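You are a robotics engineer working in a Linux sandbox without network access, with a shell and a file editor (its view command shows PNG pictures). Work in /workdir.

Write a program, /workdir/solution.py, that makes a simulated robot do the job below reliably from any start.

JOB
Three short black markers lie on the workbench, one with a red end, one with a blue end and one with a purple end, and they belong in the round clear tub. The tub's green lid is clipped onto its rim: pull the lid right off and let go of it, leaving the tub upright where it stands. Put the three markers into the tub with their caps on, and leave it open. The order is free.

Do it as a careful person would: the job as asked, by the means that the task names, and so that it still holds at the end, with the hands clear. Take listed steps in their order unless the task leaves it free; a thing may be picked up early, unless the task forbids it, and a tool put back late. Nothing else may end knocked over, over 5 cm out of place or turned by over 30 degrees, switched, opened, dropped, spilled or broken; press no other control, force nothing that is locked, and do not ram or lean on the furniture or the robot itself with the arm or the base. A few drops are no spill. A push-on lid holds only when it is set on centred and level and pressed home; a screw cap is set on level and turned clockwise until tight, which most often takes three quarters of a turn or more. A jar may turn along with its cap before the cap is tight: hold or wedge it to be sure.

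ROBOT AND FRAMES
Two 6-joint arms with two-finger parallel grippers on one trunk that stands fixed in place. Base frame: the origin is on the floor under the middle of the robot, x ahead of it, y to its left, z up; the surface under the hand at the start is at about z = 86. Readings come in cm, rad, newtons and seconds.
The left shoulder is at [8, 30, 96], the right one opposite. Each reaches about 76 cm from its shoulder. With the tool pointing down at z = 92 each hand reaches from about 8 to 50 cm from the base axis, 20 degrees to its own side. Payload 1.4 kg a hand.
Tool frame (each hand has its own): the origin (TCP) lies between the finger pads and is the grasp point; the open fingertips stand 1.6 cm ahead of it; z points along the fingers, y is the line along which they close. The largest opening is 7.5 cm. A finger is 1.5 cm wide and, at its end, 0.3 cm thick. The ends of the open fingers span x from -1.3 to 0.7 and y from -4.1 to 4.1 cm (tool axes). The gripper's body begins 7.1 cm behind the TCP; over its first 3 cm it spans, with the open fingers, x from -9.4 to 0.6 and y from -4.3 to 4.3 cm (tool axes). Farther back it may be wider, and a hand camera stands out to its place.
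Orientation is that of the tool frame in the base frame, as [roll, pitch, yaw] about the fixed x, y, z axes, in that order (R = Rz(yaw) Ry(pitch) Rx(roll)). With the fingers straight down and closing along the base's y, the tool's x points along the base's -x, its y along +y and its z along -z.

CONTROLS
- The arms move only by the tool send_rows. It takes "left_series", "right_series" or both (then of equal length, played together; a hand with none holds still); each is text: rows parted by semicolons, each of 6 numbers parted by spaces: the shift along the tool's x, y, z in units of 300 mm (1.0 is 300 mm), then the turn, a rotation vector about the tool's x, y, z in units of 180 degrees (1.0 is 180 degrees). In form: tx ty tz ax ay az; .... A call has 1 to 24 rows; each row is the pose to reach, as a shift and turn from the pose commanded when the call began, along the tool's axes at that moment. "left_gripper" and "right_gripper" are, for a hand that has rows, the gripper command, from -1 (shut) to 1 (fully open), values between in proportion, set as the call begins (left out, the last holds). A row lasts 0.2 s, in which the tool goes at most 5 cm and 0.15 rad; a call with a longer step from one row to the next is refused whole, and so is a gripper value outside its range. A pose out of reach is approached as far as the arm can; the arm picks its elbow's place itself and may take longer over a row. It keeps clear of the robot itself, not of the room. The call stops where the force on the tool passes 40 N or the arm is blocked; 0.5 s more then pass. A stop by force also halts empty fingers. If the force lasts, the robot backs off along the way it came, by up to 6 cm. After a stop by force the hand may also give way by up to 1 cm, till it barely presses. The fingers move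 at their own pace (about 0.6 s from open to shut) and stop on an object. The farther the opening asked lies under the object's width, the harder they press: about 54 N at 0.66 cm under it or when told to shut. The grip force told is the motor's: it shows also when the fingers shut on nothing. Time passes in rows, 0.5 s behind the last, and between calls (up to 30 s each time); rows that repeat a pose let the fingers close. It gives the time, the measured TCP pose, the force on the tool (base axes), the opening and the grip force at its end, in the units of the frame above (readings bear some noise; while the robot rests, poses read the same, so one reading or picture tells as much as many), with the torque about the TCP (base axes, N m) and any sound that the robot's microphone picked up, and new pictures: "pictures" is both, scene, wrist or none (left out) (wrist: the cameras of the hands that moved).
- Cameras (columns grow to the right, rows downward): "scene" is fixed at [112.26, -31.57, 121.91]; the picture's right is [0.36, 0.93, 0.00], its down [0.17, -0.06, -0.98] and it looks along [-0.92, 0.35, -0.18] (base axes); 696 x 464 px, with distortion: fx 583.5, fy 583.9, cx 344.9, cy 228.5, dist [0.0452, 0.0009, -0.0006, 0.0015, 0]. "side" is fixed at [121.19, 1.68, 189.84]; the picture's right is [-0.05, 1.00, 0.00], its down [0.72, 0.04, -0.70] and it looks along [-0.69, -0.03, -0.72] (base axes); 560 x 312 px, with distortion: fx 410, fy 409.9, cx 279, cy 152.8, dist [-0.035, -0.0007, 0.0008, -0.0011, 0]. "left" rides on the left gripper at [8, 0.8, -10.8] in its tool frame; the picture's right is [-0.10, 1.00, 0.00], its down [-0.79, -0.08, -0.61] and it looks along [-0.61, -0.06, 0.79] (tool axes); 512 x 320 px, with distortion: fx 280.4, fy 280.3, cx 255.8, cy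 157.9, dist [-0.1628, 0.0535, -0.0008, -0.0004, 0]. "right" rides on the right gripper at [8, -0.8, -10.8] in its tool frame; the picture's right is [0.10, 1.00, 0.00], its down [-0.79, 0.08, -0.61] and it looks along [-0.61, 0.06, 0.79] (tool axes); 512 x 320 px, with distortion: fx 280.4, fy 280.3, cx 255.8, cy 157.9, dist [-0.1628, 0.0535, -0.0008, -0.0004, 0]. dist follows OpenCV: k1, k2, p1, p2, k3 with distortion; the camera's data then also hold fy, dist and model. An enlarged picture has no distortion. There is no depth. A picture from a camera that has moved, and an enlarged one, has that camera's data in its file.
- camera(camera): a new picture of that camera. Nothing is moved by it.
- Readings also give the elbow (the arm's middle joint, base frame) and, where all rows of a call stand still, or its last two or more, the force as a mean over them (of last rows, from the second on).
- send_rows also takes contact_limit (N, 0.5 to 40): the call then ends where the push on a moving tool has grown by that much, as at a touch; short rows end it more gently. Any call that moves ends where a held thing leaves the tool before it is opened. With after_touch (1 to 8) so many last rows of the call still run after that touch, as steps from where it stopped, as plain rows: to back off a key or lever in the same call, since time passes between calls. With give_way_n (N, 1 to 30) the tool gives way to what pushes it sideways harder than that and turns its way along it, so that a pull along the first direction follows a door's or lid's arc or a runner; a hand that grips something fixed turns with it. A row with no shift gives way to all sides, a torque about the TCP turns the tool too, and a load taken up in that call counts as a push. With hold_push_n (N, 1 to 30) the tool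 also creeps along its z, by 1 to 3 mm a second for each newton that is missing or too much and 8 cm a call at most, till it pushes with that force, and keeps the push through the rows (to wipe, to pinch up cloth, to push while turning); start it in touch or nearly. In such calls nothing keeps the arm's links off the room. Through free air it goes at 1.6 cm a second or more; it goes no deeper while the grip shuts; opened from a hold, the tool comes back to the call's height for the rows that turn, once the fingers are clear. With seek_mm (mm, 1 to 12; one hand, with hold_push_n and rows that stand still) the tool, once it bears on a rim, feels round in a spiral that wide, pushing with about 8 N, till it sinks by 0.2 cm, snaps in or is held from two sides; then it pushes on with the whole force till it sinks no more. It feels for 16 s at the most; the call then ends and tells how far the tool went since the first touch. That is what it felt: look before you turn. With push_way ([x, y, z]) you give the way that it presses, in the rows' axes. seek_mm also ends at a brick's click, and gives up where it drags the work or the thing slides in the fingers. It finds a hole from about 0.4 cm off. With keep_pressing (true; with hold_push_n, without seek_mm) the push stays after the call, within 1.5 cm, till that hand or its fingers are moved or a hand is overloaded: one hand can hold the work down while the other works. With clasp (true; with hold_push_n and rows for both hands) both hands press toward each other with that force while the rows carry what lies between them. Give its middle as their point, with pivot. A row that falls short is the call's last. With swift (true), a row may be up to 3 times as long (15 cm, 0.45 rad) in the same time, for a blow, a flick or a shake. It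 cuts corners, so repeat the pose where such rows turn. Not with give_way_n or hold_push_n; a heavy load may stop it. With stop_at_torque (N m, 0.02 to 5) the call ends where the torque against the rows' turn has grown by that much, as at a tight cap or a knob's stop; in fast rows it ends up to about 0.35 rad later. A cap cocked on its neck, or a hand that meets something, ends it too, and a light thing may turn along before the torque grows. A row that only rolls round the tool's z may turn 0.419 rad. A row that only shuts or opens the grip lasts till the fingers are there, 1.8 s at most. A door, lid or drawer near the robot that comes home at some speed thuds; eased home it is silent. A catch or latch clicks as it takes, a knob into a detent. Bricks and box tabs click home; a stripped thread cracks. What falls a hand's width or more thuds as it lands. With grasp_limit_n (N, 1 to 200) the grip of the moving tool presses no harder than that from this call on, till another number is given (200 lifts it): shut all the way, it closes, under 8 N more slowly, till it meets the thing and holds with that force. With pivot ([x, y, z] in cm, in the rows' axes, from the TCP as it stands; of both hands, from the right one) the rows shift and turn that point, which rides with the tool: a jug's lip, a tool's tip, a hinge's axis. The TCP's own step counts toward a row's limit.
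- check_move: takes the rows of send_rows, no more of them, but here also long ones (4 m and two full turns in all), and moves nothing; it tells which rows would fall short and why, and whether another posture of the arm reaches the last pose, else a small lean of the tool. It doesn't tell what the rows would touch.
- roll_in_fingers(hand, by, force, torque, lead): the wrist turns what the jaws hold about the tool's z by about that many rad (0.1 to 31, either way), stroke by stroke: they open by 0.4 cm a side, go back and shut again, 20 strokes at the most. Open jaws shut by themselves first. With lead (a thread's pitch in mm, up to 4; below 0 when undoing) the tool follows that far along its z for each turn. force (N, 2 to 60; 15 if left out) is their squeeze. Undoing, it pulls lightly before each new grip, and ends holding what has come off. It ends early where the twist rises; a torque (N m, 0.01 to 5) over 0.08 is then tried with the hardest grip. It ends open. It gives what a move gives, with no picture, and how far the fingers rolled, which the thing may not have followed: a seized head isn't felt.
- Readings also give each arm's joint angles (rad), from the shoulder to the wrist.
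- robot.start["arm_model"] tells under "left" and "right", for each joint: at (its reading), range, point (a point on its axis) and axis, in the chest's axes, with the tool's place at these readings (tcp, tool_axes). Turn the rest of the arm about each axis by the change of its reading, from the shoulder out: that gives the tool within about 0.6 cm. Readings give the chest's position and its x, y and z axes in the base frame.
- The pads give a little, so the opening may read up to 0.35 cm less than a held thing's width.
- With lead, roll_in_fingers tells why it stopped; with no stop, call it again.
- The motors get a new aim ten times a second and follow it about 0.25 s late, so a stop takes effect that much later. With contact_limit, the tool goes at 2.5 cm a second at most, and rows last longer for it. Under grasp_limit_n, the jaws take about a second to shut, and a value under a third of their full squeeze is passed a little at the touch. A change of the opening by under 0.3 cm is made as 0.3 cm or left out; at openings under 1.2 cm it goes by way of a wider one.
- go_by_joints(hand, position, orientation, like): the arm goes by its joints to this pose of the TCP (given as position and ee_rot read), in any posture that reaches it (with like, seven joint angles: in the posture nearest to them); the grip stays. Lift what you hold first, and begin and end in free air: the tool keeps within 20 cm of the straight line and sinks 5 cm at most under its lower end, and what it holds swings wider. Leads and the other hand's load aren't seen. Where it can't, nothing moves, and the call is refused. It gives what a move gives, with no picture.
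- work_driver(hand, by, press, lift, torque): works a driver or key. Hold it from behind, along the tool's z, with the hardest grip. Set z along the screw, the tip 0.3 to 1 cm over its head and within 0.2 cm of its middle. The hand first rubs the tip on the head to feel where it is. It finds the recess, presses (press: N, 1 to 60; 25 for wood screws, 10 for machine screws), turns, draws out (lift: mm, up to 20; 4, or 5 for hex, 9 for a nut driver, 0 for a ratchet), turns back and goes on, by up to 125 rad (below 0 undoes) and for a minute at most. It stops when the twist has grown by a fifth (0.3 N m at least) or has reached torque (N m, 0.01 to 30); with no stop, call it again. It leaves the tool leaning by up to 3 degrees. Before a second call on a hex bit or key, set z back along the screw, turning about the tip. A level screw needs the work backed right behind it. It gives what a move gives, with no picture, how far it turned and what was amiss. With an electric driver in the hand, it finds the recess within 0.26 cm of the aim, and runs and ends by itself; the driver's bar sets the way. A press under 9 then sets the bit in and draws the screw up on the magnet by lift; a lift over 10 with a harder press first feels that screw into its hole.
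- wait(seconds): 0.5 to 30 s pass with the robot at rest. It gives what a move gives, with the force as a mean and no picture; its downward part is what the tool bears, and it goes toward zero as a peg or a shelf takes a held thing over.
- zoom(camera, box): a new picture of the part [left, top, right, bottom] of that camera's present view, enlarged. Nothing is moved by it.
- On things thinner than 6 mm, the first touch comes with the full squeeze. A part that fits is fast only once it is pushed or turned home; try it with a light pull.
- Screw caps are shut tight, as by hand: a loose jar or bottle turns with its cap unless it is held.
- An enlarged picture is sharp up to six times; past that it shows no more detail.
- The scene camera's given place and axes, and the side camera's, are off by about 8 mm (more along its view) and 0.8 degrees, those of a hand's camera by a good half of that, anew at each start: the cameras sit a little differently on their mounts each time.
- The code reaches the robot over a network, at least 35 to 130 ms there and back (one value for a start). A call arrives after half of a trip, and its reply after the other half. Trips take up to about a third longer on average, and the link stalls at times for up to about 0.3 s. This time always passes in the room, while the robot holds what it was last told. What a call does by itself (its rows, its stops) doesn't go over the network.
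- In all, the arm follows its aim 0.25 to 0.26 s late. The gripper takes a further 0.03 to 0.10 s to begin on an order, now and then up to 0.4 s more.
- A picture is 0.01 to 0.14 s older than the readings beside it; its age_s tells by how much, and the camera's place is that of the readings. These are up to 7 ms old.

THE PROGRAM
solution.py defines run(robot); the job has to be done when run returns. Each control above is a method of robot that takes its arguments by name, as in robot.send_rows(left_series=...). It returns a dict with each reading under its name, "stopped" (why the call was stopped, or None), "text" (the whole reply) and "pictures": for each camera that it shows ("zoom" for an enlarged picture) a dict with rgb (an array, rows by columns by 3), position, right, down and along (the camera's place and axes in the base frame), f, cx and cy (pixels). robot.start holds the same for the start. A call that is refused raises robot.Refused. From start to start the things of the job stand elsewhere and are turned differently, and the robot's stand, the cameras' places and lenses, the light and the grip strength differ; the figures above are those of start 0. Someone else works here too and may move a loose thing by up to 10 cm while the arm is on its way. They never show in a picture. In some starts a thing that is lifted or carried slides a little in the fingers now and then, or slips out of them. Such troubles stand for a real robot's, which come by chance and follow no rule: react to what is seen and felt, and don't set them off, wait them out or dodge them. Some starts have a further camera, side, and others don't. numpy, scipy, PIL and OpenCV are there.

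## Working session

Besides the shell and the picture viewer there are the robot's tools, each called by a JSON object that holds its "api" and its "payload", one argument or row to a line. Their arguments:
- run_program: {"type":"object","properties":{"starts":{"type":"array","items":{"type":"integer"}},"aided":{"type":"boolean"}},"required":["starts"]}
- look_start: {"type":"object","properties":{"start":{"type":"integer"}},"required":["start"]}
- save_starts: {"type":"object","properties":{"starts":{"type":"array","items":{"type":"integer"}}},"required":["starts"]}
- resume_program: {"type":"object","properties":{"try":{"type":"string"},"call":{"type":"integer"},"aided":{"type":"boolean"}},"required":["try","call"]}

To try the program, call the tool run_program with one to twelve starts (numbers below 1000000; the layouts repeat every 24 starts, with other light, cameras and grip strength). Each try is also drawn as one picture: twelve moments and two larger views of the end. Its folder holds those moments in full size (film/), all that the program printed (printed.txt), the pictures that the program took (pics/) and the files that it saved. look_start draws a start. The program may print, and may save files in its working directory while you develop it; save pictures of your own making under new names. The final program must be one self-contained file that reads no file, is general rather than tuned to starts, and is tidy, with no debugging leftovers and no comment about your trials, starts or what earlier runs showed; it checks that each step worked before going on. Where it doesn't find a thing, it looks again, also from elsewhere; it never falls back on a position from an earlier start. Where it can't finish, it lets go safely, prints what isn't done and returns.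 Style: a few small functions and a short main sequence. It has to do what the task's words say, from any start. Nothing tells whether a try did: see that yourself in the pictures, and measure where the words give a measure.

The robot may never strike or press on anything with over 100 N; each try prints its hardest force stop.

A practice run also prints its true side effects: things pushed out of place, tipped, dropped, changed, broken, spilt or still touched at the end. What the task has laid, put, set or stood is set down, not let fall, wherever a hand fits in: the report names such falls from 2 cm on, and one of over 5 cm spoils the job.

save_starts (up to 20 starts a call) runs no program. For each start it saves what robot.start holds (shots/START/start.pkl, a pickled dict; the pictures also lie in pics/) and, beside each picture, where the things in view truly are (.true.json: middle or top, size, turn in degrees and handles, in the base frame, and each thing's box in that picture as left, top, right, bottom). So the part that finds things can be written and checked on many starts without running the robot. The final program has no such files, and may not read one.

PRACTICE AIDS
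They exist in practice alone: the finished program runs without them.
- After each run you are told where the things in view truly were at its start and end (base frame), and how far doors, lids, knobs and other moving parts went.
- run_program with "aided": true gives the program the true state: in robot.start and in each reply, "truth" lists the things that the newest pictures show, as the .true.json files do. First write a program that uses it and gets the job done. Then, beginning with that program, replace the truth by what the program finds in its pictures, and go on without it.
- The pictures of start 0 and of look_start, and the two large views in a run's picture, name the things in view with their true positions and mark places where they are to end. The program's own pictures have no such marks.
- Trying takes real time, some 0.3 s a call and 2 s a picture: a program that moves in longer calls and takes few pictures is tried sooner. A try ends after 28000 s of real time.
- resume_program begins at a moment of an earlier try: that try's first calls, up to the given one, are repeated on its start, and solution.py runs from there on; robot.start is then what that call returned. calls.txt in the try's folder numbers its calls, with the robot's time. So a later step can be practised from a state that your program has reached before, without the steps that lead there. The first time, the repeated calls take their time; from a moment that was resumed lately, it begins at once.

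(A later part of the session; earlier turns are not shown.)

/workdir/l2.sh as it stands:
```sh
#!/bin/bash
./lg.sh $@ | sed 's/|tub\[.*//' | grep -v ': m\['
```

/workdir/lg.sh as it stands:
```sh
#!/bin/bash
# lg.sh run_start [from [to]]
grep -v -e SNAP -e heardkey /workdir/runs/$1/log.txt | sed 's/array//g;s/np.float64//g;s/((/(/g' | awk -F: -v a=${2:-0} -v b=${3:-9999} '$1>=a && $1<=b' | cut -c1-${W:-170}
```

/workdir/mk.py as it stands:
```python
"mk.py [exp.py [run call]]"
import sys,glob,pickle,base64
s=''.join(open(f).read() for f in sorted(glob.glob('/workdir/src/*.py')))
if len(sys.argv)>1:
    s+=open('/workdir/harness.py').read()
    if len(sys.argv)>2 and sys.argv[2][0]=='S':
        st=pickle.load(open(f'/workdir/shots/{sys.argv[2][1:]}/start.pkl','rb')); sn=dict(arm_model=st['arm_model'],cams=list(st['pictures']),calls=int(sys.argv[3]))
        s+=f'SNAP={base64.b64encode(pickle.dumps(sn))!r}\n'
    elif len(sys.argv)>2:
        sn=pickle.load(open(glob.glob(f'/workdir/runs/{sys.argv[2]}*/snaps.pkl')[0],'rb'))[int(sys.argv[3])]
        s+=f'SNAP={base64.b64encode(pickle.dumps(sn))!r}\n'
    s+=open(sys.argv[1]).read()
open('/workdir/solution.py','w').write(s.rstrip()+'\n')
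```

{"api": "run_program", "payload": {
  "starts": [28251,40359,16143,6053,19170,10089],
  "aided": true
}}

```text
start 28251: the program ran to its end; ended at 536 s after 288 calls; force stops 0; side effects: none; picture: runs/051_start28251/film.png
truly, at the start (base frame, cm): parts tub middle [59.6, -9.5, 91.5], turned -7.0 degrees; mini marker middle [52.3, 0.0, 86.9], turned -90.0 degrees; mini marker middle [58.3, 6.0, 86.9], turned -90.0 degrees; mini marker middle [52.3, 13.0, 86.9], turned -90.0 degrees; marker cap middle [49.3, 13.0, 86.9], turned -90.0 degrees; marker cap middle [55.3, 6.0, 86.9], turned -90.0 degrees; parts tub lid middle [59.6, -9.5, 96.7], turned -7.0 degrees; thick printed peg middle [70.5, -29.5, 87.5], turned -90.0 degrees; marker cap middle [49.3, 0.0, 86.9], turned -90.0 degrees; printed peg middle [72.0, -24.5, 87.5], turned -90.0 degrees; printed hook middle [73.1, -36.6, 86.4], turned -140.0 degrees; model kit runner middle [76.0, 21.0, 86.3], turned -84.0 degrees; model wheel middle [74.7, 18.3, 86.3], turned -84.0 degrees; model gear middle [77.5, 24.2, 86.3], turned -84.0 degrees; index card middle [73.0, -11.5, 86.1], turned -94.0 degrees; printed roller middle [77.8, 41.4, 89.5], turned -90.0 degrees
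truly, at the end (base frame, cm): parts tub middle [60.9, -8.9, 91.5], turned 0.0 degrees; mini marker middle [60.4, -7.6, 87.2], turned -55.0 degrees; mini marker middle [62.2, -7.8, 88.6], turned 27.0 degrees; mini marker middle [61.7, -10.6, 88.9], turned -72.0 degrees; parts tub lid middle [56.1, -28.4, 86.5], turned -19.0 degrees; marker cap middle [59.0, -11.2, 87.8], turned -72.0 degrees; marker cap middle [57.9, -9.3, 87.2], turned -55.0 degrees; marker cap middle [63.4, -10.4, 87.7], turned 27.0 degrees; thick printed peg middle [70.5, -29.5, 87.5], turned -90.0 degrees; printed peg middle [72.0, -24.5, 87.5], turned -90.0 degrees
truly, parts that move: bench scale tare button slides from 0 (shut) to 2 (open) mm: -0 at the start, -0 to -0 on the way, -0 at the end; bent steel tab turns from -20 (shut) to 70 (open) degrees: 40 at the start, 40 to 40 on the way, 40 at the end
287: done

start 40359: the program ran to its end; ended at 588 s after 303 calls; force stops 0; side effects: none; picture: runs/051_start40359/film.png
truly, at the start (base frame, cm): parts tub middle [52.7, -11.8, 91.5], turned -88.0 degrees; mini marker middle [57.3, 0.0, 86.9], turned -90.0 degrees; mini marker middle [63.3, 6.0, 86.9], turned -90.0 degrees; mini marker middle [57.3, 13.0, 86.9], turned -90.0 degrees; marker cap middle [54.3, 13.0, 86.9], turned -90.0 degrees; parts tub lid middle [52.7, -11.8, 96.7], turned -88.0 degrees; marker cap middle [60.3, 6.0, 86.9], turned -90.0 degrees; marker cap middle [54.3, 0.0, 86.9], turned -90.0 degrees; thick printed peg middle [75.5, -29.5, 87.5], turned -90.0 degrees; printed peg middle [77.0, -24.5, 87.5], turned -90.0 degrees; printed hook middle [78.1, -36.6, 86.4], turned -140.0 degrees; model kit runner middle [81.0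, 21.0, 86.3], turned -84.0 degrees; model wheel middle [79.7, 18.3, 86.3], turned -84.0 degrees; model gear middle [82.5, 24.2, 86.3], turned -84.0 degrees; index card middle [78.0, -11.5, 86.1], turned -94.0 degrees; printed roller middle [82.8, 41.4, 89.5], turned -90.0 degrees
truly, at the end (base frame, cm): parts tub middle [53.0, -10.9, 91.5], turned -86.0 degrees; mini marker middle [53.8, -12.1, 87.3], turned -71.0 degrees; mini marker middle [52.9, -9.9, 87.3], turned -67.0 degrees; mini marker middle [52.7, -9.3, 88.8], turned 113.0 degrees; parts tub lid middle [53.7, -31.0, 86.5], turned -106.0 degrees; marker cap middle [51.0, -13.1, 87.3], turned -71.0 degrees; marker cap middle [49.9, -10.4, 88.8], turned 113.0 degrees; marker cap middle [50.2, -11.1, 87.3], turned -67.0 degrees
truly, parts that move: bent steel tab turns from -20 (shut) to 70 (open) degrees: 40 at the start, 40 to 40 on the way, 40 at the end
302: done

start 16143: the program ran to its end; ended at 564 s after 291 calls; force stops 0; side effects: none; picture: runs/051_start16143/film.png
truly, at the start (base frame, cm): parts tub middle [52.7, -11.8, 91.5], turned -88.0 degrees; mini marker middle [57.3, 0.0, 86.9], turned -90.0 degrees; mini marker middle [63.3, 6.0, 86.9], turned -90.0 degrees; mini marker middle [57.3, 13.0, 86.9], turned -90.0 degrees; marker cap middle [54.3, 13.0, 86.9], turned -90.0 degrees; parts tub lid middle [52.7, -11.8, 96.7], turned -88.0 degrees; marker cap middle [60.3, 6.0, 86.9], turned -90.0 degrees; marker cap middle [54.3, 0.0, 86.9], turned -90.0 degrees; thick printed peg middle [75.5, -29.5, 87.5], turned -90.0 degrees; printed peg middle [77.0, -24.5, 87.5], turned -90.0 degrees; printed hook middle [78.1, -36.6, 86.4], turned -140.0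 degrees; model wheel middle [79.7, 18.3, 86.3], turned -84.0 degrees; model kit runner middle [81.0, 21.0, 86.3], turned -84.0 degrees; model gear middle [82.5, 24.2, 86.3], turned -84.0 degrees; index card middle [78.0, -11.5, 86.1], turned -94.0 degrees; printed roller middle [82.8, 41.4, 89.5], turned -90.0 degrees
truly, at the end (base frame, cm): parts tub middle [52.7, -10.7, 91.5], turned -90.0 degrees; mini marker middle [53.7, -11.7, 87.2], turned -60.0 degrees; mini marker middle [52.2, -9.3, 87.2], turned 126.0 degrees; mini marker middle [52.7, -10.7, 88.2], turned -59.0 degrees; parts tub lid middle [55.6, -30.2, 86.5], turned -118.0 degrees; marker cap middle [50.1, -12.3, 88.4], turned -59.0 degrees; marker cap middle [51.1, -13.2, 87.2], turned -60.0 degrees; marker cap middle [49.8, -11.1, 87.2], turned 125.0 degrees
truly, parts that move: bent steel tab turns from -20 (shut) to 70 (open) degrees: 40 at the start, 40 to 40 on the way, 40 at the end
290: done

start 6053: the program ran to its end; ended at 481 s after 259 calls; force stops 0; side effects: none; picture: runs/051_start6053/film.png
truly, at the start (base frame, cm): parts tub middle [56.7, -11.8, 91.5], turned -57.0 degrees; mini marker middle [52.3, 0.0, 86.9], turned -90.0 degrees; mini marker middle [58.3, 6.0, 86.9], turned -90.0 degrees; mini marker middle [52.3, 13.0, 86.9], turned -90.0 degrees; marker cap middle [49.3, 13.0, 86.9], turned -90.0 degrees; parts tub lid middle [56.7, -11.8, 96.7], turned -57.0 degrees; marker cap middle [55.3, 6.0, 86.9], turned -90.0 degrees; thick printed peg middle [70.5, -29.5, 87.5], turned -90.0 degrees; marker cap middle [49.3, 0.0, 86.9], turned -90.0 degrees; printed hook middle [73.1, -36.6, 86.4], turned -140.0 degrees; model kit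 runner middle [76.0, 21.0, 86.3], turned -84.0 degrees; model wheel middle [74.7, 18.3, 86.3], turned -84.0 degrees; model gear middle [77.5, 24.2, 86.3], turned -84.0 degrees; index card middle [73.0, -11.5, 86.1], turned -94.0 degrees; printed roller middle [77.8, 41.4, 89.5], turned -90.0 degrees; printed hook middle [80.1, -27.9, 86.4], turned -65.0 degrees
truly, at the end (base frame, cm): parts tub middle [57.4, -10.5, 91.5], turned -54.0 degrees; mini marker middle [58.1, -11.7, 87.2], turned -73.0 degrees; mini marker middle [57.6, -9.2, 87.3], turned 97.0 degrees; mini marker middle [57.7, -10.5, 88.3], turned -81.0 degrees; parts tub lid middle [54.6, -29.4, 86.5], turned -79.0 degrees; marker cap middle [55.3, -12.6, 87.2], turned -73.0 degrees; marker cap middle [54.9, -11.1, 88.0], turned -81.0 degrees; marker cap middle [54.6, -9.6, 87.3], turned 97.0 degrees; thick printed peg middle [70.5, -29.5, 87.5], turned -90.0 degrees; printed peg middle [72.0, -24.5, 87.5], turned -90.0 degrees
truly, parts that move: bent steel tab turns from -20 (shut) to 70 (open) degrees: 40 at the start, 40 to 40 on the way, 40 at the end
258: done

start 19170: the program ran to its end; ended at 572 s after 283 calls; force stops 0; side effects: none; picture: runs/051_start19170/film.png
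truly, at the start (base frame, cm): parts tub middle [49.1, -14.3, 91.5], turned -125.0 degrees; mini marker middle [52.3, 0.0, 86.9], turned -90.0 degrees; mini marker middle [58.3, 6.0, 86.9], turned -90.0 degrees; mini marker middle [52.3, 13.0, 86.9], turned -90.0 degrees; marker cap middle [49.3, 13.0, 86.9], turned -90.0 degrees; parts tub lid middle [49.1, -14.3, 96.7], turned -125.0 degrees; marker cap middle [55.3, 6.0, 86.9], turned -90.0 degrees; marker cap middle [49.3, 0.0, 86.9], turned -90.0 degrees; thick printed peg middle [70.5, -29.5, 87.5], turned -90.0 degrees; printed peg middle [72.0, -24.5, 87.5], turned -90.0 degrees; printed hook middle [73.1, -36.6, 86.4], turned -140.0 degrees; model kit runner middle [76.0, 21.0, 86.3], turned -84.0 degrees; model wheel middle [74.7, 18.3, 86.3], turned -84.0 degrees; model gear middle [77.5, 24.2, 86.3], turned -84.0 degrees; index card middle [73.0, -11.5, 86.1], turned -94.0 degrees; printed roller middle [77.8, 41.4, 89.5], turned -90.0 degrees
truly, at the end (base frame, cm): parts tub middle [49.5, -13.0, 91.5], turned -132.0 degrees; mini marker middle [50.2, -14.3, 87.3], turned -72.0 degrees; mini marker middle [49.6, -13.1, 88.3], turned 40.0 degrees; mini marker middle [49.6, -11.7, 87.3], turned 97.0 degrees; parts tub lid middle [49.6, -32.3, 86.5], turned -162.0 degrees; marker cap middle [47.4, -15.3, 87.3], turned -72.0 degrees; marker cap middle [46.7, -13.8, 88.0], turned 40.0 degrees; marker cap middle [46.7, -12.1, 87.3], turned 98.0 degrees; thick printed peg middle [70.5, -29.5, 87.5], turned -90.0 degrees; printed peg middle [72.0, -24.5, 87.5], turned -90.0 degrees
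truly, parts that move: bent steel tab turns from -20 (shut) to 70 (open) degrees: 40 at the start, 40 to 40 on the way, 40 at the end
110: setback: the marker is not where it was
120: setback: out of the right hand's reach
133: setback: the marker is not where it was
150: setback: out of the right hand's reach
196: setback: the marker is not where it was
282: done

start 10089: the program ran to its end; ended at 387 s after 204 calls; force stops 0; side effects: none; picture: runs/051_start10089/film.png
truly, at the start (base frame, cm): parts tub middle [48.7, -8.3, 91.5], turned 53.0 degrees; mini marker middle [47.3, 5.0, 86.9], turned -90.0 degrees; mini marker middle [53.3, 11.0, 86.9], turned -90.0 degrees; mini marker middle [47.3, 18.0, 86.9], turned -90.0 degrees; marker cap middle [44.3, 18.0, 86.9], turned -90.0 degrees; marker cap middle [50.3, 11.0, 86.9], turned -90.0 degrees; marker cap middle [44.3, 5.0, 86.9], turned -90.0 degrees; parts tub lid middle [48.7, -8.3, 96.7], turned 53.0 degrees; thick printed peg middle [65.5, -24.5, 87.5], turned -90.0 degrees; printed hook middle [68.1, -31.6, 86.4], turned -140.0 degrees; printed peg middle [67.0, -19.5, 87.5], turned -90.0 degrees; model wheel middle [69.7, 23.3, 86.3], turned -84.0 degrees; model kit runner middle [71.0, 26.0, 86.3], turned -84.0 degrees; model gear middle [72.5, 29.2, 86.3], turned -84.0 degrees; index card middle [68.5, 8.5, 86.1], turned -87.0 degrees; printed test cube middle [76.0, -33.5, 87.0], turned -75.0 degrees
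truly, at the end (base frame, cm): parts tub middle [49.2, -7.4, 91.5], turned 53.0 degrees; mini marker middle [50.0, -7.8, 87.3], turned -67.0 degrees; mini marker middle [48.9, -6.0, 87.3], turned -63.0 degrees; mini marker middle [49.3, -7.0, 88.6], turned 114.0 degrees; parts tub lid middle [47.5, -27.1, 86.5], turned 39.0 degrees; marker cap middle [46.6, -8.2, 88.7], turned 114.0 degrees; marker cap middle [47.2, -9.0, 87.3], turned -67.0 degrees; marker cap middle [46.2, -7.3, 87.3], turned -63.0 degrees; thick printed peg middle [65.5, -24.5, 87.5], turned -90.0 degrees; printed hook middle [68.1, -31.6, 86.4], turned -140.0 degrees; printed peg middle [67.0, -19.5, 87.5], turned -90.0 degrees; model wheel middle [69.7, 23.3, 86.3], turned -84.0 degrees; model kit runner middle [71.0, 26.0, 86.3], turned -84.0 degrees; model gear middle [72.5, 29.2, 86.3], turned -84.0 degrees; bent steel tab middle [72.2, 42.0, 88.7], turned to 40.0 degrees (shut -20.0, open 70.0)
truly, parts that move: bent steel tab turns from -20 (shut) to 70 (open) degrees: 40 at the start, 40 to 40 on the way, 40 at the end; bench scale tare button slides from 0 (shut) to 2 (open) mm: -0 at the start, -0 to -0 on the way, -0 at the end
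203: done
```

```bash
cd /workdir && python mk.py; cp solution.py cand_052.py; for s in 28251 40359 16143 6053 19170 10089; do echo == $s; ./l2.sh 051_start$s 70 999 | grep -e choose -e free_spot -e 'pregrip 3.8' -e 'pregrip 0' | sed 's/tub .*//'; done; python -c "
print([49440+1009*k for k in range(24)])"
```

```text
== 28251
111: choose_grasp ([53.4 0.8 85.5]) ('right' -1 56 0 0))
123: pregrip 0 [52 0.5 88.3] [3 4 6] mk [52.3 0 86.9] 
149: choose_grasp ([59.1 5.5 87.2]) ('left' -1 56 -10 0))
151: free_spot [52.5 3 86 ]
162: pregrip 0 [58.5 6 87.9] [-1 -1 5] mk [58.3 6 86.9] 
173: pregrip 3.8 [53.1 3 88 ] [0 -2 5] mk [52.7 3.3 86.8] 
184: choose_grasp ([53.5 4.3 85.9]) ('right' -1 56 20 0))
196: pregrip 0 [52.6 3.3 88.3] [5 5 7] mk [52.8 3.3 86.8] 
214: choose_grasp ([53.3 13 87.9]) ('left' -1 64 0 0))
216: free_spot [52.5 4.5 86 ]
228: pregrip 0 [52.7 12.9 87.8] [-0 -1 6] mk [52.3 13 86.9] 
236: pregrip 3.8 [53.1 4.3 88 ] [3 -4 5] mk [52.7 4.6 86.9] 
247: choose_grasp ([53.3 5.7 85.9]) ('right' -1 56 20 0))
259: pregrip 0 [52.4 4.7 88.4] [4 3 6] mk [52.6 4.6 86.8] 
== 40359
85: choose_grasp ([57.8 -0.9 85 ]) ('left' -1 56 -10 -10))
87: free_spot [53.2 3.5 86 ]
98: pregrip 0 [57.6 0.2 88.3] [1 -1 6] mk [57.3 0 86.9] 
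108: pregrip 3.8 [53.9 3.3 88.2] [-1 -2 4] mk [53.6 3.3 86.9] 
122: choose_grasp ([53.9 2.2 84.9]) ('right' -1 56 10 0))
132: pregrip 0 [54.3 2.4 87.2] [2 2 5] mk [53.6 3.1 86.8] 
159: choose_grasp ([62.4 5.7 84.4]) ('left' -1 52 -10 0))
161: free_spot [53 0.2 86 ]
175: pregrip 0 [63.4 6 88 ] [6 -5 3] mk [63.3 6 86.9] 
188: pregrip 3.8 [53.4 0.1 87.9] [4 -5 7] mk [53.5 0.2 86.9] 
196: choose_grasp ([53.5 -1.1 85.3]) ('right' -1 52 0 -10))
206: pregrip 0 [54.3 -0.3 87.5] [2 4 6] mk [53.5 0 86.8] 
225: choose_grasp ([56.8 12.1 84.8]) ('left' -1 64 0 0))
227: free_spot [53.5 2.5 86 ]
243: pregrip 0 [57.3 13 87.8] [-2 0 5] mk [57.3 13 86.9] 
256: pregrip 3.8 [54.3 2.1 88 ] [7 -3 4] mk [54.2 2.5 86.9] 
264: choose_grasp ([53.6 1 85.6]) ('right' -1 56 10 0))
276: pregrip 0 [54.4 1.1 87.3] [-5 -2 6] mk [54.1 2.1 86.8] 
== 16143
83: choose_grasp ([58.1 -0.7 84.4]) ('left' -1 56 -10 -10))
86: free_spot [53.2 3.5 86 ]
97: pregrip 0 [57.7 0.1 88.3] [1 -1 4] mk [57.3 0 86.9] 
105: pregrip 3.8 [53.9 3.4 88.1] [1 -1 4] mk [53.2 3.4 86.9] 
119: choose_grasp ([53.5 3 84.7]) ('right' -1 56 10 0))
131: pregrip 0 [54.4 3.4 87.3] [-1 1 4] mk [53.2 3.7 86.8] 
154: choose_grasp ([62.5 5.9 84.3]) ('left' -1 52 -10 0))
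156: free_spot [52.8 0.5 86 ]
170: pregrip 0 [63.6 5.9 88 ] [9 -4 4] mk [63.3 6 86.9] 
180: pregrip 3.8 [53.3 0.3 88 ] [4 -4 3] mk [52.8 0.3 86.9] 
188: choose_grasp ([52.8 -0.4 85.1]) ('right' -1 52 0 -10))
199: pregrip 0 [53.4 0.1 87.5] [3 4 6] mk [52.9 0.6 86.8] 
216: choose_grasp ([56.9 12.2 84.7]) ('left' -1 64 0 0))
218: free_spot [52 3.8 86 ]
232: pregrip 0 [57.5 12.9 87.8] [0 -1 4] mk [57.3 13 86.9] 
243: pregrip 3.8 [52.6 3.7 87.9] [4 -4 5] mk [52.4 3.8 86.9] 
251: choose_grasp ([52.2 3 84.9]) ('right' -1 56 0 0))
264: pregrip 0 [52.9 3.3 87.3] [1 4 5] mk [52.4 3.9 86.8] 
== 6053
82: choose_grasp ([53.6 1.1 86.6]) ('right' -1 60 10 0))
97: pregrip 0 [52.4 0.1 88.2] [1 2 4] mk [52.3 0 86.9] 
121: choose_grasp ([57.4 6.7 86 ]) ('left' -1 60 -10 0))
124: free_spot [52.5 2.8 86 ]
135: pregrip 0 [59 6.4 87.4] [1 -1 6] mk [58.3 6 86.9] 
144: pregrip 3.8 [53.1 2.7 87.5] [0 -1 4] mk [52.4 2.3 86.9] 
152: choose_grasp ([53.7 3.5 86.3]) ('right' -1 56 10 0))
166: pregrip 0 [52.1 2.3 88.2] [3 4 6] mk [52.4 2.3 86.8] 
184: choose_grasp ([52.4 13.9 87.3]) ('left' -1 64 0 0))
186: free_spot [52.2 3.8 86 ]
199: pregrip 0 [52.8 13.4 87.4] [-0 -1 6] mk [52.3 13 86.9] 
208: pregrip 3.8 [52.8 3.8 87.5] [3 -3 7] mk [52.2 3.3 86.9] 
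217: choose_grasp ([53.3 4.6 86.4]) ('right' -1 56 10 0))
228: pregrip 0 [51.9 3.4 88.2] [3 4 7] mk [52.1 3.3 86.8] 
== 19170
77: choose_grasp ([51.6 0.1 83.7]) ('right' -1 60 0 0))
86: pregrip 0 [53.6 -0.8 87.1] [-1 1 4] mk [52.3 0 86.9] 
107: choose_grasp ([54.2 5.1 86.1]) ('right' -1 52 10 0))
115: choose_grasp ([49.8 13 83.7]) ('right' -1 52 20 0))
129: choose_grasp ([54.3 5.2 86 ]) ('right' -1 56 0 10))
141: choose_grasp ([49.9 13 83.7]) ('right' -1 52 20 0))
159: choose_grasp ([52.7 11.8 88.3]) ('right' -1 48 10 10))
170: pregrip 0 [53.5 12 87.1] [1 3 6] mk [52.3 13 86.9] 
192: choose_grasp ([54.9 5.5 85.4]) ('right' -1 52 10 0))
204: choose_grasp ([55 5.6 85.3]) ('left' -1 60 0 0))
207: free_spot [49.8 0.2 86 ]
227: pregrip 0 [58.2 5.2 88.7] [10 -5 4] mk [58.3 6 86.9] 
237: pregrip 3.8 [50.3 0.1 88.5] [-4 1 4] mk [50.5 1 86.9] 
246: choose_grasp ([49.2 0.6 84.3]) ('right' -1 64 0 0))
256: pregrip 0 [51.1 -0.1 87.2] [-8 -4 5] mk [50.5 0.9 86.8] 
== 10089
76: choose_grasp ([47.7 4.3 86.1]) ('right' -1 60 10 0))
86: pregrip 0 [47.7 4.5 87.7] [-1 0 4] mk [47.3 5 86.9] 
107: choose_grasp ([53 10.1 86.4]) ('right' -1 52 10 10))
117: pregrip 0 [53.3 10.2 87.9] [-6 -5 4] mk [53.3 11 86.9] 
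134: choose_grasp ([46.9 17 86 ]) ('left' -1 64 0 0))
136: free_spot [46.8 6.2 86 ]
151: pregrip 0 [47.3 17.6 88.1] [-0 -2 6] mk [47.3 18 86.9] 
159: pregrip 3.8 [47.2 6.4 88 ] [-6 2 4] mk [47 6.9 86.9] 
167: choose_grasp ([46.9 5.8 86.5]) ('right' -1 60 10 0))
180: pregrip 0 [47.1 6.2 87.8] [-5 -3 3] mk [47 6.8 86.8] 
[49440, 50449, 51458, 52467, 53476, 54485, 55494, 56503, 57512, 58521, 59530, 60539, 61548, 62557, 63566, 64575, 65584, 66593, 67602, 68611, 69620, 70629, 71638, 72647]
```

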